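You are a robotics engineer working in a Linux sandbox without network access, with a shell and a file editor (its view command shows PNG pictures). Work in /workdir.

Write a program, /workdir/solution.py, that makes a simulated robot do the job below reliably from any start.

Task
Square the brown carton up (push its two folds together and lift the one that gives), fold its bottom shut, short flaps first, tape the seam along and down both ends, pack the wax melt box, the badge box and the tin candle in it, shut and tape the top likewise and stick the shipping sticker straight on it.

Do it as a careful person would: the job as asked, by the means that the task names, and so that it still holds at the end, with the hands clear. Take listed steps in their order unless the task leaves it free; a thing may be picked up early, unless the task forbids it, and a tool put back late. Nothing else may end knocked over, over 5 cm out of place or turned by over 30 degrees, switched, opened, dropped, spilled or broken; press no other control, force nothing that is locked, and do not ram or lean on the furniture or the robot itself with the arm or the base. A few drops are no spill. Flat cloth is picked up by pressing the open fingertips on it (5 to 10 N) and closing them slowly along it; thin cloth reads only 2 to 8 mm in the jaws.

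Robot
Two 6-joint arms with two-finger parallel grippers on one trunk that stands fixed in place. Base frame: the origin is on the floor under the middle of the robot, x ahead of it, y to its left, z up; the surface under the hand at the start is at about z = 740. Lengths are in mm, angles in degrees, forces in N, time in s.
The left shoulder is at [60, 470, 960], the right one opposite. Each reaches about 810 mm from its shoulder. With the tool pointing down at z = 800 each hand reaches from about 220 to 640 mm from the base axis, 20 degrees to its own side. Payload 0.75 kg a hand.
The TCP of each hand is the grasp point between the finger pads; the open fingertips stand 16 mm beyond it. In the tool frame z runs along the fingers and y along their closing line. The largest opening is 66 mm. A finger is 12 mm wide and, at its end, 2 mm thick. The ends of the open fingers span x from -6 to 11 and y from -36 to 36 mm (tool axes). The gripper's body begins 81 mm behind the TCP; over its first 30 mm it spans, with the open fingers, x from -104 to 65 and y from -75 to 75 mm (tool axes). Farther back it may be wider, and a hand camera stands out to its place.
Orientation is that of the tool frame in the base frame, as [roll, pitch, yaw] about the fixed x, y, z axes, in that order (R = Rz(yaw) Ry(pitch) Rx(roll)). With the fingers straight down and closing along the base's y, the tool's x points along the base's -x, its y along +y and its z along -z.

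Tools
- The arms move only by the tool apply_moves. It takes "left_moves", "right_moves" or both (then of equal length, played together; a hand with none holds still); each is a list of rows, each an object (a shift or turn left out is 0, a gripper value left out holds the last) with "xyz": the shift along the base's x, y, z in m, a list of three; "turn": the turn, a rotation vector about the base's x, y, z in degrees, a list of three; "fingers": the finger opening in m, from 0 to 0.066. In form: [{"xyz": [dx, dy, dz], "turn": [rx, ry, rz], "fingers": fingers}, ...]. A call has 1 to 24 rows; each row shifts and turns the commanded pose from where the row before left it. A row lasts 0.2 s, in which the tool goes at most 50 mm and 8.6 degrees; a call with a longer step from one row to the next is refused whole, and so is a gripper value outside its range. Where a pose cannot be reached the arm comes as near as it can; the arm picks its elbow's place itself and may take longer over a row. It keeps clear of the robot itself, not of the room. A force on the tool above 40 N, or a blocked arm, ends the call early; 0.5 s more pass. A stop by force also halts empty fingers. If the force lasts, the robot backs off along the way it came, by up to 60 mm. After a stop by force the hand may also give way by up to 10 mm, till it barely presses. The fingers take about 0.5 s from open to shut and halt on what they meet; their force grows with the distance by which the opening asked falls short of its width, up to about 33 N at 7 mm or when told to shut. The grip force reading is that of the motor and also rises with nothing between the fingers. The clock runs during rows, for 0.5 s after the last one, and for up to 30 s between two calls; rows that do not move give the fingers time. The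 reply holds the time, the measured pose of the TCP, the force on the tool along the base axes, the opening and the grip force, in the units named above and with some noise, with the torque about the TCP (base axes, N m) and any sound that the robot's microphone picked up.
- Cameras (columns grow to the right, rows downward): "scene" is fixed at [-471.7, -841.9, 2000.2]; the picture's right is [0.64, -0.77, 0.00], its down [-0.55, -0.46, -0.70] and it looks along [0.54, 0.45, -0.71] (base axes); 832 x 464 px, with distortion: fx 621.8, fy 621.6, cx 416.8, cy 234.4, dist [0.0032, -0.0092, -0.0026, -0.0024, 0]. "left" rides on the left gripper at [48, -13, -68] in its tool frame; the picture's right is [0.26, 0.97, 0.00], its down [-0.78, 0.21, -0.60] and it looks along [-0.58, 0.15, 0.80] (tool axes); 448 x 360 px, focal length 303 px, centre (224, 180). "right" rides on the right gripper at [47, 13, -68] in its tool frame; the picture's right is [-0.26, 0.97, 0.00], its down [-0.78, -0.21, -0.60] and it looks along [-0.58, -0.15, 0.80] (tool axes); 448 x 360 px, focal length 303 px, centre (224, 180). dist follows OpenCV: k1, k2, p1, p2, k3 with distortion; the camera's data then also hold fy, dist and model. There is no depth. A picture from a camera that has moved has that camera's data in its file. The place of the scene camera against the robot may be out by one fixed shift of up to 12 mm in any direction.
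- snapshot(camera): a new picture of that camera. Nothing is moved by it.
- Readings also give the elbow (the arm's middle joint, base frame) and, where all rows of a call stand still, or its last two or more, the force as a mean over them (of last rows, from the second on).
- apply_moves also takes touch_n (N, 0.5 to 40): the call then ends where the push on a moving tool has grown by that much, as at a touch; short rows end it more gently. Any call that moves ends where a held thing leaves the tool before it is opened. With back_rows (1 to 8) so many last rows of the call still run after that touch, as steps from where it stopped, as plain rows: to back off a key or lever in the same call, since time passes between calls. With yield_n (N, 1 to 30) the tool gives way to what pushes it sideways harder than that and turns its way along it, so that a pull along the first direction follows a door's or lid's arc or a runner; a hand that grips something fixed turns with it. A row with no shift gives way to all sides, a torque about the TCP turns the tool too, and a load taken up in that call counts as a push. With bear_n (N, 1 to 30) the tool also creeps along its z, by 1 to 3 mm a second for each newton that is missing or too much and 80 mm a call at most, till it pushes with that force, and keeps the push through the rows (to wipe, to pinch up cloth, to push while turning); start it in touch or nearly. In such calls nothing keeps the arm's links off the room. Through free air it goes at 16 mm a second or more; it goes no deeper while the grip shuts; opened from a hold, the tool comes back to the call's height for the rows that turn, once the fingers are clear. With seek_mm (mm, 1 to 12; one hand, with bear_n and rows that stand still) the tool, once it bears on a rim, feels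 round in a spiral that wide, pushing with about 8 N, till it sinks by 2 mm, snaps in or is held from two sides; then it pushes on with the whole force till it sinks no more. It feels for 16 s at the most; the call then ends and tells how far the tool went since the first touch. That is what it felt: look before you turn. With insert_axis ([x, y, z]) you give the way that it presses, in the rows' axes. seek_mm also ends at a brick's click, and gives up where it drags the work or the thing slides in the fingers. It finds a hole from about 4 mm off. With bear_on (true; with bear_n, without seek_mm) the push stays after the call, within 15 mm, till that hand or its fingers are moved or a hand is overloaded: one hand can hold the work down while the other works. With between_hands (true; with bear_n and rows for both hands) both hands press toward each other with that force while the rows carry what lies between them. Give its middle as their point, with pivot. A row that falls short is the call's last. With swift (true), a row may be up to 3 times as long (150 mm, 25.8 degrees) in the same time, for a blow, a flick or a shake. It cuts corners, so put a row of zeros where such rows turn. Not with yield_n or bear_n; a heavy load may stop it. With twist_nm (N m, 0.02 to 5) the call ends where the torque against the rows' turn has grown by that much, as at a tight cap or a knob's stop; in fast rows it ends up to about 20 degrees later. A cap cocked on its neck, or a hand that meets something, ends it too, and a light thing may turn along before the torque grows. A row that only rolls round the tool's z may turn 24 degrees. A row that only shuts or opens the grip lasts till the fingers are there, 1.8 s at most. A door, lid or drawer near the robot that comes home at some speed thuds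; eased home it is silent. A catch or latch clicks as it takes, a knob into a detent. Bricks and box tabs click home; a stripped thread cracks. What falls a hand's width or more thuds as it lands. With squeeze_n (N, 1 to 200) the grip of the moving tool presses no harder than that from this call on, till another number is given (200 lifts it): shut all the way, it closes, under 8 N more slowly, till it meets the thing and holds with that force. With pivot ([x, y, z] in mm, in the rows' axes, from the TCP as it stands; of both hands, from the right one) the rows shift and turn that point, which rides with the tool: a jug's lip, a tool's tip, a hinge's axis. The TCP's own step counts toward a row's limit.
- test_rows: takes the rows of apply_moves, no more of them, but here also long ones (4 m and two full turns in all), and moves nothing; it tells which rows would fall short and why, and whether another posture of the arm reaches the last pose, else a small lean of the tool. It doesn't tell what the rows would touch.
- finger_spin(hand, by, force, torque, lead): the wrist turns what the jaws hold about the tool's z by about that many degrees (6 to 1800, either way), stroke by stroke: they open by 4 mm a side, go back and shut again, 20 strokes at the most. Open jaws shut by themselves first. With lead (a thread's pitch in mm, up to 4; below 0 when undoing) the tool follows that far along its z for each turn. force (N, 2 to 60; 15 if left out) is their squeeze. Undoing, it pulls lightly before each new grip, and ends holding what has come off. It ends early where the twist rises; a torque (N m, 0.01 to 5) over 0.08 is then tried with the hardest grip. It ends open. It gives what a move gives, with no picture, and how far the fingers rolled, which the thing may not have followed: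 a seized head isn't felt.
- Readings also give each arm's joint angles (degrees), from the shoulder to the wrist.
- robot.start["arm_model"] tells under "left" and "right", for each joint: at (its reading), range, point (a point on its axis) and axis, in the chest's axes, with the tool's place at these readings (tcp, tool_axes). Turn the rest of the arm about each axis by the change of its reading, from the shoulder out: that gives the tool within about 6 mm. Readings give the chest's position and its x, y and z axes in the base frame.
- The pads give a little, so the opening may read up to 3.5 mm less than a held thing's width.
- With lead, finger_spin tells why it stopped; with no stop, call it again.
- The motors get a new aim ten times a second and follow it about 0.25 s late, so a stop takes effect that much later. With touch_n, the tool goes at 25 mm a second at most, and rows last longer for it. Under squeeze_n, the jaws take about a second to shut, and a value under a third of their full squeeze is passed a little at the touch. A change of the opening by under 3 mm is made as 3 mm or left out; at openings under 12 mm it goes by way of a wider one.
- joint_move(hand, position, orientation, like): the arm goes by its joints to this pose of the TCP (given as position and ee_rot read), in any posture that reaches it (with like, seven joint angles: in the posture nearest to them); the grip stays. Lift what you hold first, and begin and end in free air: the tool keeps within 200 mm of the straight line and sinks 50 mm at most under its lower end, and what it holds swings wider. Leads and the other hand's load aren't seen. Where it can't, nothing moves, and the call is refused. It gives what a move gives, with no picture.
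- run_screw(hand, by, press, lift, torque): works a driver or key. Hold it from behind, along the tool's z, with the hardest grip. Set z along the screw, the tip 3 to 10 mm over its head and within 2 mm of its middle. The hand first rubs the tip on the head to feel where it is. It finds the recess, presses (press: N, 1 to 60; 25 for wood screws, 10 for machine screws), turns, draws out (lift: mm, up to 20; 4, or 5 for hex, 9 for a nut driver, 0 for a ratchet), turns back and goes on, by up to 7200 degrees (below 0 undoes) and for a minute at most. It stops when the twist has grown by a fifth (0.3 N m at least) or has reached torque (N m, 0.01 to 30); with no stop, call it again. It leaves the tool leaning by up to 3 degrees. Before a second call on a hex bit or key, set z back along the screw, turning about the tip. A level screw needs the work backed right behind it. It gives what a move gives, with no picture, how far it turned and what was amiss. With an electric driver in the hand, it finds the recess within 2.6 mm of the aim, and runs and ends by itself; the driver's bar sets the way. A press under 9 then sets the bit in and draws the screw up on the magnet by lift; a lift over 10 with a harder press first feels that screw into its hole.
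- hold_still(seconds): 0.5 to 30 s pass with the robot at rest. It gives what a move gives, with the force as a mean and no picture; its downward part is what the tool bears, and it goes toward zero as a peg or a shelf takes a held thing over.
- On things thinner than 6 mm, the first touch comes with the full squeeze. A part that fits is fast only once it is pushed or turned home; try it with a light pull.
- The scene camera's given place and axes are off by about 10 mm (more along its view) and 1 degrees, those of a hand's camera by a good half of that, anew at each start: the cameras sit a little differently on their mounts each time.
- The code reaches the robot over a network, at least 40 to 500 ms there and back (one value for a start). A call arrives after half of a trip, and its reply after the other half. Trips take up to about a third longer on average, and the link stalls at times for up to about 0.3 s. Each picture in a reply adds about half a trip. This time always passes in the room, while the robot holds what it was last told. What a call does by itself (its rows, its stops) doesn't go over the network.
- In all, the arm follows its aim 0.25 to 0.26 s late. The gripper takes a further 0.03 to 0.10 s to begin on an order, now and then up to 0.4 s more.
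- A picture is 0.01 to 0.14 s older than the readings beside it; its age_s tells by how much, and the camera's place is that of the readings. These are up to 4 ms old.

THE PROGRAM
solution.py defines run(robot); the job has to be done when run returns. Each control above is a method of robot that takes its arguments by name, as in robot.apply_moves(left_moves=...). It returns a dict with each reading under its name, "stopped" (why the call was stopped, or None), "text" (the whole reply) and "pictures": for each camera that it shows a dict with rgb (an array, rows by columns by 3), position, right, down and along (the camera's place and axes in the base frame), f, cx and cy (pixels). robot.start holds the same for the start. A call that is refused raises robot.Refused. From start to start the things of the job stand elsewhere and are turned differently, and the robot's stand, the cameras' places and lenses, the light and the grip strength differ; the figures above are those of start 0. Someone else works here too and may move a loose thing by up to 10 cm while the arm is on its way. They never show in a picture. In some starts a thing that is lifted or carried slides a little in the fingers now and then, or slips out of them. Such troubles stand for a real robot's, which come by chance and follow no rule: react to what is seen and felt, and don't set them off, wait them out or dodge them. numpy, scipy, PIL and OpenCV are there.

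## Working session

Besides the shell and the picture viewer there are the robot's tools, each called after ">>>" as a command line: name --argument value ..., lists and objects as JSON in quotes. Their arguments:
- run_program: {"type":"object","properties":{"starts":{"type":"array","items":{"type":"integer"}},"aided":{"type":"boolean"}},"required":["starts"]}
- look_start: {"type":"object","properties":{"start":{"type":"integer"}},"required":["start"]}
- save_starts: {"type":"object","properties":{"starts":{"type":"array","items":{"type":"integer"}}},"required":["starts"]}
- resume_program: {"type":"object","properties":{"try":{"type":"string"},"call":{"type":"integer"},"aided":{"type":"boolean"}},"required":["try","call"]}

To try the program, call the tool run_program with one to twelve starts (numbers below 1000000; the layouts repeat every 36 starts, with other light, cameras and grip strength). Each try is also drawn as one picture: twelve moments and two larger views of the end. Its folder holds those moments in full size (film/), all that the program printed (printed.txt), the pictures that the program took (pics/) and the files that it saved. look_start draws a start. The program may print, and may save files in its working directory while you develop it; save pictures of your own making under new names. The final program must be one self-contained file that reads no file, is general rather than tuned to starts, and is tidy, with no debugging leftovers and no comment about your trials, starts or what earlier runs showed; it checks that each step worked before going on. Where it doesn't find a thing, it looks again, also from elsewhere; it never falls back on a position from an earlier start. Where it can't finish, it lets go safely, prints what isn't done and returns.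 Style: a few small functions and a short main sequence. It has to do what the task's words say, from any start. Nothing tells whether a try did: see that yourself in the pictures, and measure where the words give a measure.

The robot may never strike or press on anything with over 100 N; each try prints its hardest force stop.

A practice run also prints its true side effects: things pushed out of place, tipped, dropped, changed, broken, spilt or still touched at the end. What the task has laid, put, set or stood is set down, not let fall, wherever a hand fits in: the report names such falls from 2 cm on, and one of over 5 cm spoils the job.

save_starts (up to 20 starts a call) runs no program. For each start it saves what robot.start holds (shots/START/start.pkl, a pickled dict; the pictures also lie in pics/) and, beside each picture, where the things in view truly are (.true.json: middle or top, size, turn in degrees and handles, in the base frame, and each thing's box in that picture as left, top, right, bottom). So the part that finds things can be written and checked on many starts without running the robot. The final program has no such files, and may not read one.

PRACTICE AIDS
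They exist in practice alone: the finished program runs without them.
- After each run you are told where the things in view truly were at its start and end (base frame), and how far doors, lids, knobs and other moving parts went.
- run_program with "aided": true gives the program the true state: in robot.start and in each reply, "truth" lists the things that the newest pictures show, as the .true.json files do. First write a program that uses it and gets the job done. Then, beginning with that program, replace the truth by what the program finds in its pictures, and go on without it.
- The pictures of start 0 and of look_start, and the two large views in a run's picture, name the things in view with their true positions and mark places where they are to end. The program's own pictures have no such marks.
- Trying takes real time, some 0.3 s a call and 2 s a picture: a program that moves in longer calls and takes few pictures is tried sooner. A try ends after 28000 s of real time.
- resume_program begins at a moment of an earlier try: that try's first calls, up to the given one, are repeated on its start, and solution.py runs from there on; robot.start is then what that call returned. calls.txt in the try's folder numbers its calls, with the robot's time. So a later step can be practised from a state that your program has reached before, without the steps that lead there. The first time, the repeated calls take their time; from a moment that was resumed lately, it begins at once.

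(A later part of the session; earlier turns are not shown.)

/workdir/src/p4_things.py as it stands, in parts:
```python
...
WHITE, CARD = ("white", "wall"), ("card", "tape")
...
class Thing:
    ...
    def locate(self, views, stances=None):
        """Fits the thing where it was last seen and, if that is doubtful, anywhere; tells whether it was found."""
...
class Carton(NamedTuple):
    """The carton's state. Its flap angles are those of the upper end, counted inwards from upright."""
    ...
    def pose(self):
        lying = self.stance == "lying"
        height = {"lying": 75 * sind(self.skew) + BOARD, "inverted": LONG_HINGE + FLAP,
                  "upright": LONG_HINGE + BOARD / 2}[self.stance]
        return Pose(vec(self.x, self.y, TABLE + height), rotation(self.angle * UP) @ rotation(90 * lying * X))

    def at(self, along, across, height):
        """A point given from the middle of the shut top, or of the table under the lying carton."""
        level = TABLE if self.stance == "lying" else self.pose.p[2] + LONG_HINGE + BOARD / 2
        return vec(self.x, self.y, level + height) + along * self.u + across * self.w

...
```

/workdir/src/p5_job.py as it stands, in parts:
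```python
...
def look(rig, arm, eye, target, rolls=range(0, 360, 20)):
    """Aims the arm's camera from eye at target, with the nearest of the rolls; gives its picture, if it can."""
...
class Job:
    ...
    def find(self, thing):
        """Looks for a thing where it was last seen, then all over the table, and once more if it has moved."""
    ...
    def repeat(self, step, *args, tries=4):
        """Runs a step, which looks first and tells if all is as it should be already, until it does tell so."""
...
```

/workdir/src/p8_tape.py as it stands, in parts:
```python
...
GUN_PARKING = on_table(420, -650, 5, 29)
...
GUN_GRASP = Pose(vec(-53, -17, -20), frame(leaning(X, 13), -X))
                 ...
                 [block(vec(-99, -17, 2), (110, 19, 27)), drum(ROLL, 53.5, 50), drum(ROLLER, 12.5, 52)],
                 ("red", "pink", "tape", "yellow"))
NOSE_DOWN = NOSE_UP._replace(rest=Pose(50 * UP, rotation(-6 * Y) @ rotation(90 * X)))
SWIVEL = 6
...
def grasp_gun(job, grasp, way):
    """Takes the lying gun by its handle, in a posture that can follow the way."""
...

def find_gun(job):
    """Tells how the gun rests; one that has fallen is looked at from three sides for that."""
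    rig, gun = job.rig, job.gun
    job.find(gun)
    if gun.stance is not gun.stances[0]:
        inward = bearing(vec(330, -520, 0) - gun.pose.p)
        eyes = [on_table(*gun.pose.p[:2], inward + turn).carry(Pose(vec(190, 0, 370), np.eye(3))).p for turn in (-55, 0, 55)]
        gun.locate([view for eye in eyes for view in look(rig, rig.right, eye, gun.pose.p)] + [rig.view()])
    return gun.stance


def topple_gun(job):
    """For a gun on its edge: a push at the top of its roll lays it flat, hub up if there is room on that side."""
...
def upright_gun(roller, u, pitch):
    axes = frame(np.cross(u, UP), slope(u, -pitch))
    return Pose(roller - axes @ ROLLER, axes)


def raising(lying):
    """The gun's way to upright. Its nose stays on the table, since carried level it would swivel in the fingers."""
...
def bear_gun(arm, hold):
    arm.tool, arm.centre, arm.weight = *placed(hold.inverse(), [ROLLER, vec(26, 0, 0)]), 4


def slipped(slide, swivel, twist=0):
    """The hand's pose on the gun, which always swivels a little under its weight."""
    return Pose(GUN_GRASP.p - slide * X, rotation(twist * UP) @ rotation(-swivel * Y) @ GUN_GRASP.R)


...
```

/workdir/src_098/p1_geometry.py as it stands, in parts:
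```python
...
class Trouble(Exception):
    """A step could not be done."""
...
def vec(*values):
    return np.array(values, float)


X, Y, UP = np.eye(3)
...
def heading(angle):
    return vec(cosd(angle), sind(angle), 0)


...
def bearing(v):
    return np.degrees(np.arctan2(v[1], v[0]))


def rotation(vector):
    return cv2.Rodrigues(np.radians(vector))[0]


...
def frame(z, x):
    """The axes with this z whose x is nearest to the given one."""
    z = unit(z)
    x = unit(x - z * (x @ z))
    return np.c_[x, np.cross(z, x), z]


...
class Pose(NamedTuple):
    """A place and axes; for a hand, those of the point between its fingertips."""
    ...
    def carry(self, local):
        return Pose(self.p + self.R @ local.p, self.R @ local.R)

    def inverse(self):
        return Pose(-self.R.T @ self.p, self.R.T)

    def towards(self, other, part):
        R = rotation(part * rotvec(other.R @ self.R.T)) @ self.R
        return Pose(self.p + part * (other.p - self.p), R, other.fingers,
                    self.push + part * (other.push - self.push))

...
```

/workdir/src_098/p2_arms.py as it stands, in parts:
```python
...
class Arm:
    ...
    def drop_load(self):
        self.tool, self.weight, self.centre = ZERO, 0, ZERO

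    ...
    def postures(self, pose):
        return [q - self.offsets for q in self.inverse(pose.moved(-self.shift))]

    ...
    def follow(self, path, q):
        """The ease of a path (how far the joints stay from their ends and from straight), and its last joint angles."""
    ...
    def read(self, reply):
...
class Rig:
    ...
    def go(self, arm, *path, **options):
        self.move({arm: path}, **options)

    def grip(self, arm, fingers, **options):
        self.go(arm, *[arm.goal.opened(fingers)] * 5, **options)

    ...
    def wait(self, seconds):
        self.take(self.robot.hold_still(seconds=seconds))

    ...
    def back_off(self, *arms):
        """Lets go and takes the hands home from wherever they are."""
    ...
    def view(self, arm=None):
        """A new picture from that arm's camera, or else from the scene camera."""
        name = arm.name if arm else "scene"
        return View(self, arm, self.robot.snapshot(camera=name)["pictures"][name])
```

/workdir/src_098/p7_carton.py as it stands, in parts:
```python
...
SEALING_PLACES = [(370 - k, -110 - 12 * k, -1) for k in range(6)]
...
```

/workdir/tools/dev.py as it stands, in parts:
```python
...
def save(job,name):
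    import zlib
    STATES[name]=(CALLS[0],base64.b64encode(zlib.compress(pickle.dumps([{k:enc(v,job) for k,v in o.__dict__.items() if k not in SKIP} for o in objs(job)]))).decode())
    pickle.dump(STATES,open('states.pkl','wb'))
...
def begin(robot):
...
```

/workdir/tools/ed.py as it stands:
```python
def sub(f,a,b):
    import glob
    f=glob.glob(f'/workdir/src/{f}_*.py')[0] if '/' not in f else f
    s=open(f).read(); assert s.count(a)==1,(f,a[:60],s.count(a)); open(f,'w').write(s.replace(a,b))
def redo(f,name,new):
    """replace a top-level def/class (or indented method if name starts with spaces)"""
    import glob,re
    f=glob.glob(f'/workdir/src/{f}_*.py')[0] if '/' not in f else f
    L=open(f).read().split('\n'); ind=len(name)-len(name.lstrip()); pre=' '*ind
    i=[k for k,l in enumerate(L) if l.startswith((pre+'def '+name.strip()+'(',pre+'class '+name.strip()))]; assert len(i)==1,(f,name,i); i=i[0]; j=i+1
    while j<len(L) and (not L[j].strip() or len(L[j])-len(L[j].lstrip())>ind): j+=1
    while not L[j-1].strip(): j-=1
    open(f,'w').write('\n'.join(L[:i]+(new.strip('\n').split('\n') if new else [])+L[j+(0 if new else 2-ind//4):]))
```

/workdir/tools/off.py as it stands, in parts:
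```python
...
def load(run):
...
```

```bash
cd /workdir && python3 - <<'EOF'
exec(open('/workdir/tools/ed.py').read())
sub('p8','''("red", "pink", "tape", "yellow"))''','''("red", "pink", "yellow", *CARD))''')
redo('p8','find_gun','''
def find_gun(job):
    """Tells how the gun rests; one that has fallen is looked at from three sides for that."""
    rig, gun = job.rig, job.gun
    job.find(gun)
    if gun.stance is not gun.stances[0]:
        place, inward = gun.pose.p, bearing(vec(250, -520, 0) - gun.pose.p)
        eyes = [place + 190 * heading(inward + turn) + 340 * UP for turn in (-60, 0, 60)]
        if not gun.locate([view for eye in eyes for view in look(rig, rig.right, eye, place)] + [rig.view()]):
            raise Trouble("the tape gun has fallen and cannot be made out")
    return gun.stance
''')
EOF
cat > tools/x14.py <<'EOF'

def run(robot):
    job=begin(robot); rig=job.rig; arm=rig.right; t0=time.time()
    job.repeat(find_everything,tries=1); save(job,'clear_the_bench')
    rng=np.random.default_rng(int(abs(job.gun.pose.p[0]*7)))
    job.repeat(slide_gun,GUN_PARKING,tries=9)
    for k in range(4):
        if time.time()-t0>1150: break
        c=Carton(*SEALING_PLACES[0],stance='inverted' if k%2 else 'upright')
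        grasp_gun(job,GUN_GRASP,[p.carry(GUN_GRASP) for p in raising(job.gun.pose)[:2]])
        way=raising(job.gun.pose); way.append(way[-1].towards(upright_gun(c.at(150,-170,-20),heading(-25),83),rng.uniform(.2,.7)))
        n=int(rng.integers(7,13)); fresh=slipped(0,SWIVEL); bear_gun(arm,fresh)
        rig.go(arm,*[p.carry(fresh) for p in way[1:n]],step=20,turn=5,free=True)
        rig.grip(arm,int(rng.choice([26,32,45]))); arm.drop_load(); rig.wait(1); rig.back_off(arm); job.gun.pose=way[0]
        c0=CALLS[0]; log(f'==== drop {k} at {n} call {c0}')
        try: job.repeat(slide_gun,GUN_PARKING,tries=9); log(f'==== recovered in {CALLS[0]-c0} calls, real {time.time()-t0:.0f}')
        except Trouble as e: log('==== FAILED',e); break
EOF
python3 - <<'EOF'
exec(open('/workdir/tools/off.py').read())
# which of the three eyes can be reached, over the area where the gun may fall
rig,V,T=load('097_start376'); arm=rig.right
for y in range(-800,-250,100):
    row=[]
    for x in range(280,660,70):
        place=vec(x,y,785); inward=bearing(vec(250,-520,0)-place); s=''
        for turn in(-60,0,60):
            eye=place+190*heading(inward+turn)+340*UP; level=frame(place-eye,np.cross(place-eye,UP))
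            poses=[Pose(eye,level@rotation(r*UP)@rotation(-6*X)).carry(arm.mount.inverse()) for r in range(0,360,20)]
            s+='x' if any(arm.follow([p],q)[0]>8 for p in poses for q in arm.postures(p)) else '.'
        row.append(s+'%4d'%min((place+190*heading(inward+t))[0] for t in(-60,0,60)))
    print(y,*row,sep='  ')
EOF
```

```text
-800  xxx 106  xxx 163  xxx 230  xxx 303  xxx 379  xxx 455
-700  xxx 102  xxx 160  xxx 235  xxx 315  xxx 395  xxx 458
-600  xxx  92  xxx 173  xxx 248  xxx 309  xxx 376  xxx 444
-500  xxx 109  xxx 163  xxx 231  xxx 300  xxx 370  xxx 440
-400  xxx  97  xxx 162  xxx 247  xxx 320  xxx 382  xxx 448
-300  xxx 104  xxx 160  xxx 231  xxx 308  xxx 387  xxx 465
```

```bash
cd /workdir && python3 - <<'EOF'
exec(open('/workdir/tools/ed.py').read())
sub('p8','''        place, inward = gun.pose.p, bearing(vec(250, -520, 0) - gun.pose.p)
        eyes = [place + 190 * heading(inward + turn) + 340 * UP for turn in (-60, 0, 60)]
''','''        place, inward = gun.pose.p, bearing(rig.right.shoulder - gun.pose.p)
        around = [place + 190 * heading(inward + turn) for turn in (-70, 0, 70)]
        eyes = [vec(max(x, 270), y, 1120) for x, y, _ in around]
''')
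EOF
tools/bd x=x14
```

```text
(no output)
```

>>> run_program --starts '[28,30,33,2,29,31]' --aided true

```text
start 28: the program ran to its end; ended at 538 s after 282 calls; force stops 0; side effects: none; picture: runs/099_start28/film.png
truly, at the start (base frame, mm): wax melt box middle [441.0, 173.0, 756.0], turned 15.0 degrees; brown carton inside top [419.0, 8.0, 818.0], turned -114.0 degrees; badge box middle [280.0, 281.0, 754.0], turned -30.0 degrees; tin candle middle [431.0, 325.0, 758.0], turned -141.0 degrees; shipping sticker middle [521.0, 297.0, 815.0], turned -92.0 degrees; brown carton back bottom flap middle [317.0, -110.0, 751.0], turned to 0.0 degrees (shut 90.0, open 0.0); label feeder middle [547.0, 296.0, 777.0], turned -92.0 degrees; brown carton left bottom flap middle [395.0, 52.0, 748.0], turned to 0.0 degrees (shut 90.0, open 0.0); brown carton right bottom flap middle [308.0, -139.0, 744.0], turned to -0.0 degrees (shut 90.0, open 0.0); brown carton front bottom flap middle [379.0, 26.0, 742.0], turned to 0.0 degrees (shut 90.0, open 0.0); brown carton back wall middle [398.0, -147.0, 751.0], turned to 178.0 degrees (shut 90.0, open 0.0); brown carton right wall middle [385.0, -174.0, 744.0], turned to 2.0 degrees (shut 90.0, open 0.0); brown carton left wall middle [472.0, 17.0, 748.0], turned to 2.0 degrees (shut 90.0, open 0.0); brown carton back top flap middle [479.0, -183.0, 751.0], turned to 0.0 degrees (shut 90.0, open 0.0); brown carton right top flap middle [463.0, -209.0, 744.0], turned to -0.0 degrees (shut 90.0, open 0.0); brown carton front top flap middle [541.0, -47.0, 742.0], turned to 0.0 degrees (shut 90.0, open 0.0)
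truly, at the end (base frame, mm): brown carton middle [460.0, -10.0, 742.0], turned -114.0 degrees; wax melt box middle [441.0, 173.0, 756.0], turned 15.0 degrees; brown carton inside top [419.0, 8.0, 818.0], turned -114.0 degrees; badge box middle [280.0, 281.0, 754.0], turned -30.0 degrees; tin candle middle [431.0, 325.0, 758.0], turned -141.0 degrees; shipping sticker middle [521.0, 297.0, 815.0], turned -92.0 degrees; label feeder middle [547.0, 296.0, 777.0], turned -92.0 degrees; brown carton right top flap middle [463.0, -209.0, 744.0], turned to -0.0 degrees (shut 90.0, open 0.0); brown carton right wall middle [385.0, -174.0, 744.0], turned to 2.0 degrees (shut 90.0, open 0.0); red tape gun middle [463.0, -635.0, 786.0], turned -48.0 degrees; brown carton left bottom flap middle [395.0, 52.0, 748.0], turned to 0.0 degrees (shut 90.0, open 0.0); brown carton back top flap middle [479.0, -183.0, 751.0], turned to 0.0 degrees (shut 90.0, open 0.0); brown carton back wall middle [398.0, -147.0, 751.0], turned to 178.0 degrees (shut 90.0, open 0.0); brown carton front bottom flap middle [379.0, 26.0, 742.0], turned to 0.0 degrees (shut 90.0, open 0.0); brown carton right bottom flap middle [308.0, -139.0, 744.0], turned to -0.0 degrees (shut 90.0, open 0.0); brown carton back bottom flap middle [317.0, -110.0, 751.0], turned to 0.0 degrees (shut 90.0, open 0.0)
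truly, parts that move: brown carton back bottom flap turns from 90 (shut) to 0 (open) degrees: 0 at the start, 0 to 0 on the way, 0 at the end; brown carton left bottom flap turns from 90 (shut) to 0 (open) degrees: 0 at the start, 0 to 0 on the way, 0 at the end; brown carton right bottom flap turns from 90 (shut) to 0 (open) degrees: -0 at the start, -0 to -0 on the way, -0 at the end; brown carton front bottom flap turns from 90 (shut) to 0 (open) degrees: 0 at the start, 0 to 0 on the way, 0 at the end; brown carton back wall turns from 90 (shut) to 0 (open) degrees: 178 at the start, 178 to 178 on the way, 178 at the end; brown carton right wall turns from 90 (shut) to 0 (open) degrees: 2 at the start, 2 to 2 on the way, 2 at the end; brown carton left wall turns from 90 (shut) to 0 (open) degrees: 2 at the start, 2 to 2 on the way, 2 at the end; brown carton back top flap turns from 90 (shut) to 0 (open) degrees: 0 at the start, 0 to 0 on the way, 0 at the end

start 30: the program ran to its end; ended at 553 s after 285 calls; force stops 0; side effects: none; picture: runs/099_start30/film.png
truly, at the start (base frame, mm): brown carton middle [322.0, 21.0, 742.0], turned -2.0 degrees; wax melt box middle [407.0, 177.0, 756.0], turned -1.0 degrees; brown carton inside top [320.0, -24.0, 818.0], turned -2.0 degrees; badge box middle [416.0, 284.0, 754.0], turned 15.0 degrees; tin candle middle [243.0, 237.0, 758.0], turned 110.0 degrees; shipping sticker middle [559.0, 210.0, 815.0], turned -91.0 degrees; brown carton left wall middle [292.0, 22.0, 748.0], turned to 2.0 degrees (shut 90.0, open 0.0); brown carton left bottom flap middle [289.0, -63.0, 748.0], turned to 0.0 degrees (shut 90.0, open 0.0); brown carton front bottom flap middle [319.0, -68.0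, 742.0], turned to 0.0 degrees (shut 90.0, open 0.0); brown carton back wall middle [472.0, 15.0, 751.0], turned to 178.0 degrees (shut 90.0, open 0.0); brown carton back bottom flap middle [468.0, -74.0, 751.0], turned to 0.0 degrees (shut 90.0, open 0.0); brown carton left top flap middle [295.0, 107.0, 748.0], turned to 0.0 degrees (shut 90.0, open 0.0); brown carton front top flap middle [326.0, 109.0, 742.0], turned to 0.0 degrees (shut 90.0, open 0.0); brown carton back top flap middle [475.0, 104.0, 751.0], turned to 0.0 degrees (shut 90.0, open 0.0); red tape gun middle [379.0, -330.0, 769.0], turned 9.0 degrees; label feeder middle [585.0, 210.0, 777.0], turned -91.0 degrees
truly, at the end (base frame, mm): brown carton middle [322.0, 21.0, 742.0], turned -2.0 degrees; wax melt box middle [407.0, 177.0, 756.0], turned -1.0 degrees; brown carton inside top [320.0, -24.0, 818.0], turned -2.0 degrees; badge box middle [416.0, 284.0, 754.0], turned 15.0 degrees; tin candle middle [243.0, 237.0, 758.0], turned 110.0 degrees; shipping sticker middle [559.0, 210.0, 815.0], turned -91.0 degrees; red tape gun middle [375.0, -615.0, 789.0], turned -118.0 degrees; brown carton left top flap middle [295.0, 107.0, 748.0], turned to 0.0 degrees (shut 90.0, open 0.0); brown carton front top flap middle [326.0, 109.0, 742.0], turned to 0.0 degrees (shut 90.0, open 0.0); brown carton back top flap middle [475.0, 104.0, 751.0], turned to 0.0 degrees (shut 90.0, open 0.0); label feeder middle [585.0, 210.0, 777.0], turned -91.0 degrees; brown carton left wall middle [292.0, 22.0, 748.0], turned to 2.0 degrees (shut 90.0, open 0.0); brown carton back wall middle [472.0, 15.0, 751.0], turned to 178.0 degrees (shut 90.0, open 0.0)
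truly, parts that move: brown carton left wall turns from 90 (shut) to 0 (open) degrees: 2 at the start, 2 to 2 on the way, 2 at the end; brown carton left bottom flap turns from 90 (shut) to 0 (open) degrees: 0 at the start, 0 to 0 on the way, 0 at the end; brown carton front bottom flap turns from 90 (shut) to 0 (open) degrees: 0 at the start, 0 to 0 on the way, 0 at the end; brown carton back wall turns from 90 (shut) to 0 (open) degrees: 178 at the start, 178 to 178 on the way, 178 at the end; brown carton back bottom flap turns from 90 (shut) to 0 (open) degrees: 0 at the start, 0 to 0 on the way, 0 at the end; brown carton left top flap turns from 90 (shut) to 0 (open) degrees: 0 at the start, 0 to 0 on the way, 0 at the end; brown carton front top flap turns from 90 (shut) to 0 (open) degrees: 0 at the start, 0 to 0 on the way, 0 at the end; brown carton back top flap turns from 90 (shut) to 0 (open) degrees: 0 at the start, 0 to 0 on the way, 0 at the end

start 33: the program ran to its end; ended at 518 s after 278 calls; force stops 0; side effects: none; picture: runs/099_start33/film.png
truly, at the start (base frame, mm): brown carton middle [469.0, -5.0, 742.0], turned -90.0 degrees; wax melt box middle [469.0, 180.0, 756.0], turned 0.0 degrees; brown carton inside top [424.0, -5.0, 818.0], turned -90.0 degrees; badge box middle [612.0, 133.0, 754.0], turned 179.0 degrees; tin candle middle [457.0, 272.0, 758.0], turned 40.0 degrees; shipping sticker middle [554.0, 290.0, 815.0], turned -90.0 degrees; brown carton front bottom flap middle [380.0, -5.0, 742.0], turned to 0.0 degrees (shut 90.0, open 0.0); brown carton back bottom flap middle [380.0, -155.0, 751.0], turned to 0.0 degrees (shut 90.0, open 0.0); brown carton left bottom flap middle [384.0,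 25.0, 748.0], turned to 0.0 degrees (shut 90.0, open 0.0); label feeder middle [580.0, 290.0, 777.0], turned -90.0 degrees; brown carton right bottom flap middle [384.0, -185.0, 744.0], turned to -0.0 degrees (shut 90.0, open 0.0); brown carton left wall middle [469.0, 25.0, 748.0], turned to 2.0 degrees (shut 90.0, open 0.0); brown carton back wall middle [469.0, -155.0, 751.0], turned to 178.0 degrees (shut 90.0, open 0.0); brown carton right wall middle [469.0, -185.0, 744.0], turned to 2.0 degrees (shut 90.0, open 0.0); brown carton left top flap middle [554.0, 25.0, 748.0], turned to 0.0 degrees (shut 90.0, open 0.0); brown carton front top flap middle [558.0, -5.0, 742.0], turned to 0.0 degrees (shut 90.0, open 0.0)
truly, at the end (base frame, mm): brown carton middle [469.0, -5.0, 742.0], turned -90.0 degrees; wax melt box middle [469.0, 180.0, 756.0], turned 0.0 degrees; brown carton inside top [424.0, -5.0, 818.0], turned -90.0 degrees; badge box middle [612.0, 133.0, 754.0], turned 179.0 degrees; tin candle middle [457.0, 272.0, 758.0], turned 40.0 degrees; shipping sticker middle [554.0, 290.0, 815.0], turned -90.0 degrees; red tape gun middle [364.0, -539.0, 789.0], turned -116.0 degrees; label feeder middle [580.0, 290.0, 777.0], turned -90.0 degrees; brown carton back bottom flap middle [380.0, -155.0, 751.0], turned to 0.0 degrees (shut 90.0, open 0.0); brown carton right wall middle [469.0, -185.0, 744.0], turned to 2.0 degrees (shut 90.0, open 0.0); brown carton back wall middle [469.0, -155.0, 751.0], turned to 178.0 degrees (shut 90.0, open 0.0); brown carton left bottom flap middle [384.0, 25.0, 748.0], turned to 0.0 degrees (shut 90.0, open 0.0); brown carton left wall middle [469.0, 25.0, 748.0], turned to 2.0 degrees (shut 90.0, open 0.0); brown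 carton right top flap middle [554.0, -185.0, 744.0], turned to -0.0 degrees (shut 90.0, open 0.0); brown carton front bottom flap middle [380.0, -5.0, 742.0], turned to 0.0 degrees (shut 90.0, open 0.0); brown carton back top flap middle [558.0, -155.0, 751.0], turned to 0.0 degrees (shut 90.0, open 0.0)
truly, parts that move: brown carton front bottom flap turns from 90 (shut) to 0 (open) degrees: 0 at the start, 0 to 0 on the way, 0 at the end; brown carton back bottom flap turns from 90 (shut) to 0 (open) degrees: 0 at the start, 0 to 0 on the way, 0 at the end; brown carton left bottom flap turns from 90 (shut) to 0 (open) degrees: 0 at the start, 0 to 0 on the way, 0 at the end; brown carton right bottom flap turns from 90 (shut) to 0 (open) degrees: -0 at the start, -0 to -0 on the way, -0 at the end; brown carton left wall turns from 90 (shut) to 0 (open) degrees: 2 at the start, 2 to 2 on the way, 2 at the end; brown carton back wall turns from 90 (shut) to 0 (open) degrees: 178 at the start, 178 to 178 on the way, 178 at the end; brown carton right wall turns from 90 (shut) to 0 (open) degrees: 2 at the start, 2 to 2 on the way, 2 at the end; brown carton left top flap turns from 90 (shut) to 0 (open) degrees: 0 at the start, 0 to 0 on the way, 0 at the end

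start 2: the program ran to its end; ended at 440 s after 236 calls; force stops 0; side effects: none; picture: runs/099_start2/film.png
truly, at the start (base frame, mm): wax melt box middle [347.0, 303.0, 756.0], turned -123.0 degrees; brown carton inside top [416.0, -90.0, 818.0], turned -90.0 degrees; badge box middle [337.0, 145.0, 754.0], turned 98.0 degrees; tin candle middle [448.0, 152.0, 758.0], turned -129.0 degrees; shipping sticker middle [539.0, 179.0, 815.0], turned -92.0 degrees; label feeder middle [565.0, 177.0, 777.0], turned -92.0 degrees; brown carton left bottom flap middle [375.0, -60.0, 748.0], turned to 0.0 degrees (shut 90.0, open 0.0); brown carton front bottom flap middle [371.0, -90.0, 742.0], turned to 0.0 degrees (shut 90.0, open 0.0); brown carton back bottom flap middle [372.0, -240.0, 751.0], turned to 0.0 degrees (shut 90.0, open 0.0); brown carton left wall middle [460.0, -60.0, 748.0], turned to 2.0 degrees (shut 90.0, open 0.0); brown carton right bottom flap middle [376.0, -270.0, 744.0], turned to -0.0 degrees (shut 90.0, open 0.0); brown carton back wall middle [461.0, -240.0, 751.0], turned to 178.0 degrees (shut 90.0, open 0.0); brown carton right wall middle [461.0, -270.0, 744.0], turned to 2.0 degrees (shut 90.0, open 0.0); brown carton left top flap middle [545.0, -60.0, 748.0], turned to 0.0 degrees (shut 90.0, open 0.0); brown carton front top flap middle [549.0, -90.0, 742.0], turned to 0.0 degrees (shut 90.0, open 0.0); brown carton back top flap middle [550.0, -240.0, 751.0], turned to 0.0 degrees (shut 90.0, open 0.0)
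truly, at the end (base frame, mm): brown carton middle [428.0, -93.0, 742.0], turned -53.0 degrees; wax melt box middle [347.0, 303.0, 756.0], turned -123.0 degrees; brown carton inside top [393.0, -120.0, 818.0], turned -53.0 degrees; badge box middle [337.0, 145.0, 754.0], turned 98.0 degrees; tin candle middle [448.0, 152.0, 758.0], turned -129.0 degrees; shipping sticker middle [539.0, 179.0, 815.0], turned -92.0 degrees; red tape gun middle [410.0, -639.0, 769.0], turned 5.0 degrees; label feeder middle [565.0, 177.0, 777.0], turned -92.0 degrees; brown carton back bottom flap middle [446.0, -267.0, 751.0], turned to 0.3 degrees (shut 90.0, open 0.0); brown carton left top flap middle [479.0, -19.0, 748.0], turned to 0.0 degrees (shut 90.0, open 0.0)
truly, parts that move: brown carton left bottom flap turns from 90 (shut) to 0 (open) degrees: 0 at the start, 0 to 0 on the way, 0 at the end; brown carton front bottom flap turns from 90 (shut) to 0 (open) degrees: 0 at the start, 0 to 0 on the way, 0 at the end; brown carton back bottom flap turns from 90 (shut) to 0 (open) degrees: 0 at the start, 0 to 0.3 on the way, 0.3 at the end; brown carton left wall turns from 90 (shut) to 0 (open) degrees: 2 at the start, 2 to 2 on the way, 2 at the end; brown carton right bottom flap turns from 90 (shut) to 0 (open) degrees: -0 at the start, -0 to -0 on the way, -0 at the end; brown carton back wall turns from 90 (shut) to 0 (open) degrees: 178 at the start, 178 to 178 on the way, 178 at the end; brown carton right wall turns from 90 (shut) to 0 (open) degrees: 2 at the start, 2 to 2 on the way, 2 at the end; brown carton left top flap turns from 90 (shut) to 0 (open) degrees: 0 at the start, 0 to 0 on the way, 0 at the end

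start 29: the program ran to its end; ended at 835 s after 434 calls; force stops 0; side effects: none; picture: runs/099_start29/film.png
truly, at the start (base frame, mm): brown carton middle [443.0, -78.0, 742.0], turned -84.0 degrees; wax melt box middle [407.0, 100.0, 756.0], turned 14.0 degrees; brown carton inside top [398.0, -83.0, 818.0], turned -84.0 degrees; badge box middle [318.0, 274.0, 754.0], turned 171.0 degrees; tin candle middle [458.0, 287.0, 758.0], turned 96.0 degrees; shipping sticker middle [554.0, 240.0, 815.0], turned -90.0 degrees; brown carton left bottom flap middle [355.0, -57.0, 748.0], turned to 0.0 degrees (shut 90.0, open 0.0); brown carton front bottom flap middle [354.0, -87.0, 742.0], turned to 0.0 degrees (shut 90.0, open 0.0); brown carton left wall middle [440.0, -48.0, 748.0], turned to 2.0 degrees (shut 90.0, open 0.0); brown carton back bottom flap middle [370.0, -236.0, 751.0], turned to 0.0 degrees (shut 90.0, open 0.0); brown carton back wall middle [458.0, -227.0, 751.0], turned to 178.0 degrees (shut 90.0, open 0.0); brown carton right bottom flap middle [377.0, -266.0, 744.0], turned to -0.0 degrees (shut 90.0, open 0.0); brown carton left top flap middle [524.0, -39.0, 748.0], turned to 0.0 degrees (shut 90.0, open 0.0); brown carton front top flap middle [531.0, -69.0, 742.0], turned to 0.0 degrees (shut 90.0, open 0.0); brown carton right wall middle [461.0, -257.0, 744.0], turned to 2.0 degrees (shut 90.0, open 0.0); brown carton back top flap middle [547.0, -218.0, 751.0], turned to 0.0 degrees (shut 90.0, open 0.0)
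truly, at the end (base frame, mm): wax melt box middle [409.0, 111.0, 756.0], turned 5.0 degrees; brown carton inside top [357.0, -25.0, 818.0], turned -86.0 degrees; badge box middle [318.0, 274.0, 754.0], turned 171.0 degrees; tin candle middle [458.0, 287.0, 758.0], turned 96.0 degrees; shipping sticker middle [554.0, 240.0, 815.0], turned -90.0 degrees; red tape gun middle [422.0, -648.0, 769.0], turned 5.0 degrees; label feeder middle [580.0, 240.0, 777.0], turned -90.0 degrees; brown carton left wall middle [400.0, 8.0, 748.0], turned to 2.0 degrees (shut 90.0, open 0.0); brown carton left bottom flap middle [315.0, 3.0, 748.0], turned to 0.0 degrees (shut 90.0, open 0.0); brown carton left top flap middle [485.0, 13.0, 748.0], turned to 0.0 degrees (shut 90.0, open 0.0); brown carton front bottom flap middle [313.0, -28.0, 742.0], turned to 0.0 degrees (shut 90.0, open 0.0)
truly, parts that move: brown carton left bottom flap turns from 90 (shut) to 0 (open) degrees: 0 at the start, 0 to 0 on the way, 0 at the end; brown carton front bottom flap turns from 90 (shut) to 0 (open) degrees: 0 at the start, 0 to 0 on the way, 0 at the end; brown carton left wall turns from 90 (shut) to 0 (open) degrees: 2 at the start, 2 to 2 on the way, 2 at the end; brown carton back bottom flap turns from 90 (shut) to 0 (open) degrees: 0 at the start, 0 to 0.2 on the way, 0.2 at the end; brown carton back wall turns from 90 (shut) to 0 (open) degrees: 178 at the start, 178 to 178 on the way, 178 at the end; brown carton right bottom flap turns from 90 (shut) to 0 (open) degrees: -0 at the start, -0 to -0 on the way, -0 at the end; brown carton left top flap turns from 90 (shut) to 0 (open) degrees: 0 at the start, 0 to 0 on the way, 0 at the end; brown carton front top flap turns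 from 90 (shut) to 0 (open) degrees: 0 at the start, 0 to 0 on the way, 0 at the end

start 31: the program ran to its end; ended at 769 s after 475 calls; force stops 0; side effects: none; picture: runs/099_start31/film.png
truly, at the start (base frame, mm): wax melt box middle [493.0, -68.0, 756.0], turned -173.0 degrees; brown carton inside top [275.0, -299.0, 818.0], turned -65.0 degrees; tin candle middle [271.0, -36.0, 758.0], turned -128.0 degrees; shipping sticker middle [476.0, 118.0, 815.0], turned -81.0 degrees; brown carton back wall middle [378.0, -417.0, 751.0], turned to 178.0 degrees (shut 90.0, open 0.0); brown carton right wall middle [391.0, -444.0, 744.0], turned to 2.0 degrees (shut 90.0, open 0.0); brown carton back bottom flap middle [297.0, -453.0, 751.0], turned to 0.0 degrees (shut 90.0, open 0.0); brown carton back top flap middle [459.0, -380.0, 751.0], turned to 0.0 degrees (shut 90.0, open 0.0); brown carton right bottom flap middle [313.0, -479.0, 744.0], turned to -0.0 degrees (shut 90.0, open 0.0); brown carton left wall middle [303.0, -253.0, 748.0], turned to 2.0 degrees (shut 90.0, open 0.0); brown carton front bottom flap middle [235.0, -317.0, 742.0], turned to 0.0 degrees (shut 90.0, open 0.0); brown carton front top flap middle [397.0, -243.0, 742.0], turned to 0.0 degrees (shut 90.0, open 0.0); brown carton left bottom flap middle [226.0, -288.0, 748.0], turned to 0.0 degrees (shut 90.0, open 0.0); brown carton left top flap middle [381.0, -217.0, 748.0], turned to 0.0 degrees (shut 90.0, open 0.0); red tape gun middle [408.0, -609.0, 769.0], turned 19.0 degrees; leaflet middle [689.0, -371.0, 873.0], turned -90.0 degrees
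truly, at the end (base frame, mm): wax melt box middle [493.0, -68.0, 756.0], turned -173.0 degrees; badge box middle [343.0, 63.0, 754.0], turned -155.0 degrees; shipping sticker middle [476.0, 118.0, 815.0], turned -81.0 degrees; red tape gun middle [396.0, -397.0, 798.0], turned 138.0 degrees; brown carton back wall middle [355.0, -395.0, 749.0], turned to 178.0 degrees (shut 90.0, open 0.0); brown carton right wall middle [366.0, -423.0, 742.0], turned to 2.0 degrees (shut 90.0, open 0.0); brown carton back bottom flap middle [273.0, -428.0, 749.0], turned to 0.3 degrees (shut 90.0, open 0.0); brown carton back top flap middle [438.0, -363.0, 749.0], turned to 0.3 degrees (shut 90.0, open 0.0); brown carton right bottom flap middle [287.0, -454.0, 742.0], turned to 0.0 degrees (shut 90.0, open 0.0); label feeder middle [501.0, 122.0, 777.0], turned -81.0 degrees; brown carton left wall middle [289.0, -228.0, 753.0], turned to 2.0 degrees (shut 90.0, open 0.0); brown carton front bottom flap middle [217.0, -289.0, 746.0], turned to 0.3 degrees (shut 90.0, open 0.0); brown carton front top flap middle [382.0, -223.0, 746.0], turned to 1.0 degrees (shut 90.0, open 0.0); brown carton left bottom flap middle [210.0, -259.0, 753.0], turned to -0.2 degrees (shut 90.0, open 0.0); brown carton left top flap middle [368.0, -197.0, 754.0], turned to -1.0 degrees (shut 90.0, open 0.0); leaflet middle [689.0, -371.0, 873.0], turned -90.0 degrees
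truly, parts that move: brown carton back wall turns from 90 (shut) to 0 (open) degrees: 178 at the start, 178 to 178 on the way, 178 at the end; brown carton right wall turns from 90 (shut) to 0 (open) degrees: 2 at the start, 2 to 2 on the way, 2 at the end; brown carton back bottom flap turns from 90 (shut) to 0 (open) degrees: 0 at the start, 0 to 0.3 on the way, 0.3 at the end; brown carton back top flap turns from 90 (shut) to 0 (open) degrees: 0 at the start, -1 to 0.3 on the way, 0.3 at the end; brown carton right bottom flap turns from 90 (shut) to 0 (open) degrees: -0 at the start, -0 to 0.3 on the way, 0 at the end; brown carton left wall turns from 90 (shut) to 0 (open) degrees: 2 at the start, 2 to 2 on the way, 2 at the end; brown carton front bottom flap turns from 90 (shut) to 0 (open) degrees: 0 at the start, 0 to 0.4 on the way, 0.3 at the end; brown carton front top flap turns from 90 (shut) to 0 (open) degrees: 0 at the start, 0 to 1 on the way, 1 at the end
```

```bash
cd /workdir; for s in 28 30 33 2; do echo "-- $s"; sed -n '/==== drop 0/,$p' runs/099_start$s/log.txt | grep -E '====|##' | sed 's/  ## //; s/tape gun //; s/\.0//g' | cut -c1-125 | awk '{k=$0; sub(/^\[[0-9]+\]/,"",k); if(!(k in S)||/====/){S[k]=1; print}}' | head -24; done
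```

```text
-- 28
==== drop 0 at 9 call 76
[79] look_at 443.4 -500.5 -75.7 0 8.5 | true ([442, -501, 769], -76, 0)
[82] look_at 443.4 -499.4 -76.5 8.5 | true ([442, -501, 769], -76, 0)
[86] grasp_gun 444.3 -499.3 -76.1 9.1 | true ([442, -501, 769], -76, 0)
[96] look_at 424.1 -644 4.7 8.2 | true ([422, -646, 769], 5, 0)
==== recovered in 20 calls, real 275
[100] grasp_gun 422.5 -644.1 5.4 9 | true ([422, -646, 769], 5, 0)
==== drop 1 at 7 call 112
[115] look_at 386.9 -627.7 -62.5 5 7.4 | true ([383, -628, 786], -62, 90)
[118] look_at 386.2 -627.1 -62.5 5.8 7.2 | true ([383, -628, 786], -62, 90)
[125] find_gun 386.3 -628.6 -63 4.4 7.1 | true ([383, -628, 786], -62, 90)
[132] look_at 442.8 -591.1 -40.4 7.6 | true ([441, -591, 786], -40, 90)
[135] look_at 442.5 -590 -40.6 5.4 6.5 | true ([441, -591, 786], -40, 90)
[142] find_gun 442.6 -591.1 -40.7 4.2 6.8 | true ([441, -591, 786], -40, 90)
[149] look_at 482.4 -536.4 -19.6 5.7 7.3 | true ([480, -537, 786], -18, 90)
[152] look_at 481.4 -535.6 -19.4 5.6 6.4 | true ([480, -537, 786], -18, 90)
[159] find_gun 482.8 -535.3 -20 3.6 5.9 | true ([480, -537, 786], -18, 90)
[166] look_at 456.7 -590.2 -38.6 4.5 5.9 | true ([455, -592, 786], -37, 90)
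[169] look_at 458 -591.5 -38.6 6.6 6.8 | true ([455, -592, 786], -37, 90)
[176] find_gun 458 -592.7 -39.3 3.9 6.4 | true ([455, -592, 786], -37, 90)
[183] look_at 495 -532 -15.7 7.8 | true ([493, -533, 786], -15, 90)
[186] look_at 493.7 -532 -15.6 5.3 6.2 | true ([493, -533, 786], -15, 90)
[193] find_gun 495.3 -533.6 -16.8 3.6 6.3 | true ([493, -533, 786], -15, 90)
[200] look_at 469.7 -590 -35.9 4.5 6 | true ([468, -592, 786], -35, 90)
-- 30
==== drop 0 at 8 call 80
[83] look_at 446.1 -530.4 -82.4 2.9 8.8 | true ([454, -532, 769], -82, 0)
[86] look_at 446.1 -530.3 -82.5 8.7 | true ([454, -532, 769], -82, 0)
[90] grasp_gun 446.4 -529.8 -82.1 9.1 | true ([454, -532, 769], -82, 0)
[100] look_at 423.5 -648.7 4.8 8.4 | true ([432, -650, 769], 6, 0)
==== recovered in 20 calls, real 280
[104] grasp_gun 421.7 -650.3 5.1 9 | true ([432, -650, 769], 6, 0)
==== drop 1 at 10 call 117
[120] look_at 390 -533.7 139.7 7 5.5 | true ([399, -536, 789], 141, 90)
[123] look_at 392.3 -534.6 140.6 5.7 3 | true ([399, -536, 789], 141, 90)
[130] find_gun 391.3 -534.2 140.8 7 3.5 | true ([399, -536, 789], 141, 90)
[137] look_at 365.8 -561 175.4 6.2 3.7 | true ([375, -563, 789], 175, 90)
[144] find_gun 366.4 -561.3 175.3 6.5 3.4 | true ([375, -563, 789], 175, 90)
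[151] look_at 363.1 -625.8 -171.6 6.2 3.5 | true ([374, -628, 789], -172, 90)
[154] look_at 363.4 -626.4 -171.6 6.6 3.8 | true ([374, -628, 789], -172, 90)
[161] find_gun 364.4 -625.9 -171.8 6.7 3.5 | true ([374, -628, 789], -172, 90)
[168] look_at 355.7 -560.4 -171.6 6.7 4.4 | true ([365, -561, 789], -171, 90)
[171] look_at 354.6 -560.4 -171.2 6.7 4 | true ([365, -561, 789], -171, 90)
[178] find_gun 355.8 -559.9 -171.2 6.5 3.5 | true ([365, -561, 789], -171, 90)
[185] look_at 367.4 -623.4 -158.4 6.4 3.6 | true ([378, -624, 789], -159, 90)
[188] look_at 367.8 -623.7 -158.8 6.8 3.9 | true ([378, -624, 789], -159, 90)
[195] find_gun 368.1 -623 -158.5 6.8 3.9 | true ([378, -624, 789], -159, 90)
[202] look_at 342.8 -562 -158.3 6.6 4.7 | true ([352, -562, 789], -159, 90)
[205] look_at 342.7 -561.6 -158.6 6.5 4 | true ([352, -562, 789], -159, 90)
-- 33
==== drop 0 at 8 call 74
[77] look_at 396.3 -556.6 -59.1 2.5 9.1 | true ([395, -557, 769], -59, 0)
[80] look_at 397.3 -556.3 -58.5 8.8 | true ([395, -557, 769], -59, 0)
[84] grasp_gun 397.2 -555.9 -58.2 9 | true ([395, -557, 769], -59, 0)
[94] look_at 421 -645.8 6.2 8.8 | true ([418, -647, 769], 6, 0)
==== recovered in 20 calls, real 253
[98] grasp_gun 420.1 -644.8 7.2 9.2 | true ([418, -647, 769], 6, 0)
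==== drop 1 at 11 call 111
[114] look_at 420.2 -554.9 129.9 6.5 5.5 | true ([419, -557, 789], 130, 90)
[117] look_at 419.6 -554.8 130.3 6.1 3.1 | true ([419, -557, 789], 130, 90)
[124] find_gun 420.6 -554.1 131.5 7.1 3.6 | true ([419, -557, 789], 130, 90)
[131] look_at 470.2 -510 131.2 6.2 3.8 | true ([470, -512, 789], 131, 90)
[134] look_at 468.9 -511.5 130.7 6.9 4.2 | true ([470, -512, 789], 131, 90)
[141] find_gun 470.4 -508.7 131.9 6.7 3.7 | true ([470, -512, 789], 131, 90)
[148] look_at 439.1 -535.8 161.2 5.6 4.1 | true ([439, -537, 789], 161, 90)
[151] look_at 439.5 -535.5 161.3 5.6 4.6 | true ([439, -537, 789], 161, 90)
[158] find_gun 439.5 -535.5 161.5 7.2 3.4 | true ([439, -537, 789], 161, 90)
[165] look_at 424.6 -569.8 -159.6 6.5 4.3 | true ([425, -569, 789], -160, 90)
[172] find_gun 425.5 -568 -159.4 6.8 2.5 | true ([425, -569, 789], -160, 90)
[179] look_at 403.8 -508.9 -158 5.9 4.6 | true ([404, -508, 789], -160, 90)
[182] look_at 402.4 -509.4 -158.8 6.5 5.6 | true ([404, -508, 789], -160, 90)
[189] find_gun 404 -507.5 -158.6 6.2 4.4 | true ([404, -508, 789], -160, 90)
[196] look_at 426.8 -572 -145.3 6.3 3.9 | true ([427, -570, 789], -146, 90)
[199] look_at 427.2 -571 -145.2 6.5 5 | true ([427, -570, 789], -146, 90)
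-- 2
==== drop 0 at 10 call 74
[77] look_at 536 -617.8 -177.8 4 4.5 | true ([530, -609, 768], 178, 174)
[80] look_at 543 -614.1 179.1 1.4 1.5 | true ([531, -610, 767], 178, 175)
[87] find_gun 546.5 -618 178.4 1.1 1.1 | true ([532, -613, 767], 177, 175)
[91] grasp_gun 539.6 -619.9 178.4 8.2 | true ([533, -615, 767], 177, 176)
[101] look_at 387.7 -659.5 -174.2 4.2 4 | true ([377, -650, 768], -176, 174)
[108] find_gun 385 -664.4 -172.4 1.4 1.6 | true ([378, -652, 767], -176, 175)
[112] grasp_gun 388.4 -663.2 -175.9 8.6 | true ([379, -656, 768], -177, 174)
[123] look_at 407.3 -647 4.9 1.3 1.4 | true ([397, -640, 769], 5, 0)
==== recovered in 49 calls, real 448
[127] grasp_gun 405.3 -651.2 4.9 8.8 | true ([397, -640, 769], 5, 0)
==== drop 1 at 10 call 140
[143] look_at 339 -472.7 147.6 1.2 7.6 | true ([328, -506, 769], 147, 0)
[146] look_at 337.9 -512.8 146.5 4.3 8 | true ([328, -506, 769], 147, 0)
[150] grasp_gun 342.7 -516 147 8.9 | true ([328, -506, 769], 147, 0)
[161] look_at 420.5 -643 5.6 7.5 | true ([410, -636, 769], 6, 0)
==== recovered in 21 calls, real 577
[165] grasp_gun 418.9 -646.9 5.7 8.8 | true ([410, -636, 769], 6, 0)
==== drop 2 at 10 call 178
[181] look_at 410.1 -434.7 146.7 4.6 5.4 | true ([377, -457, 769], 146, 0)
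[184] look_at 387 -463.5 146.2 3.2 8.4 | true ([377, -457, 769], 146, 0)
[188] grasp_gun 391.2 -466.3 146.3 9 | true ([377, -457, 769], 146, 0)
[199] look_at 421.3 -642.8 5.9 1.4 1.5 | true ([411, -636, 769], 6, 0)
==== recovered in 21 calls, real 697
```

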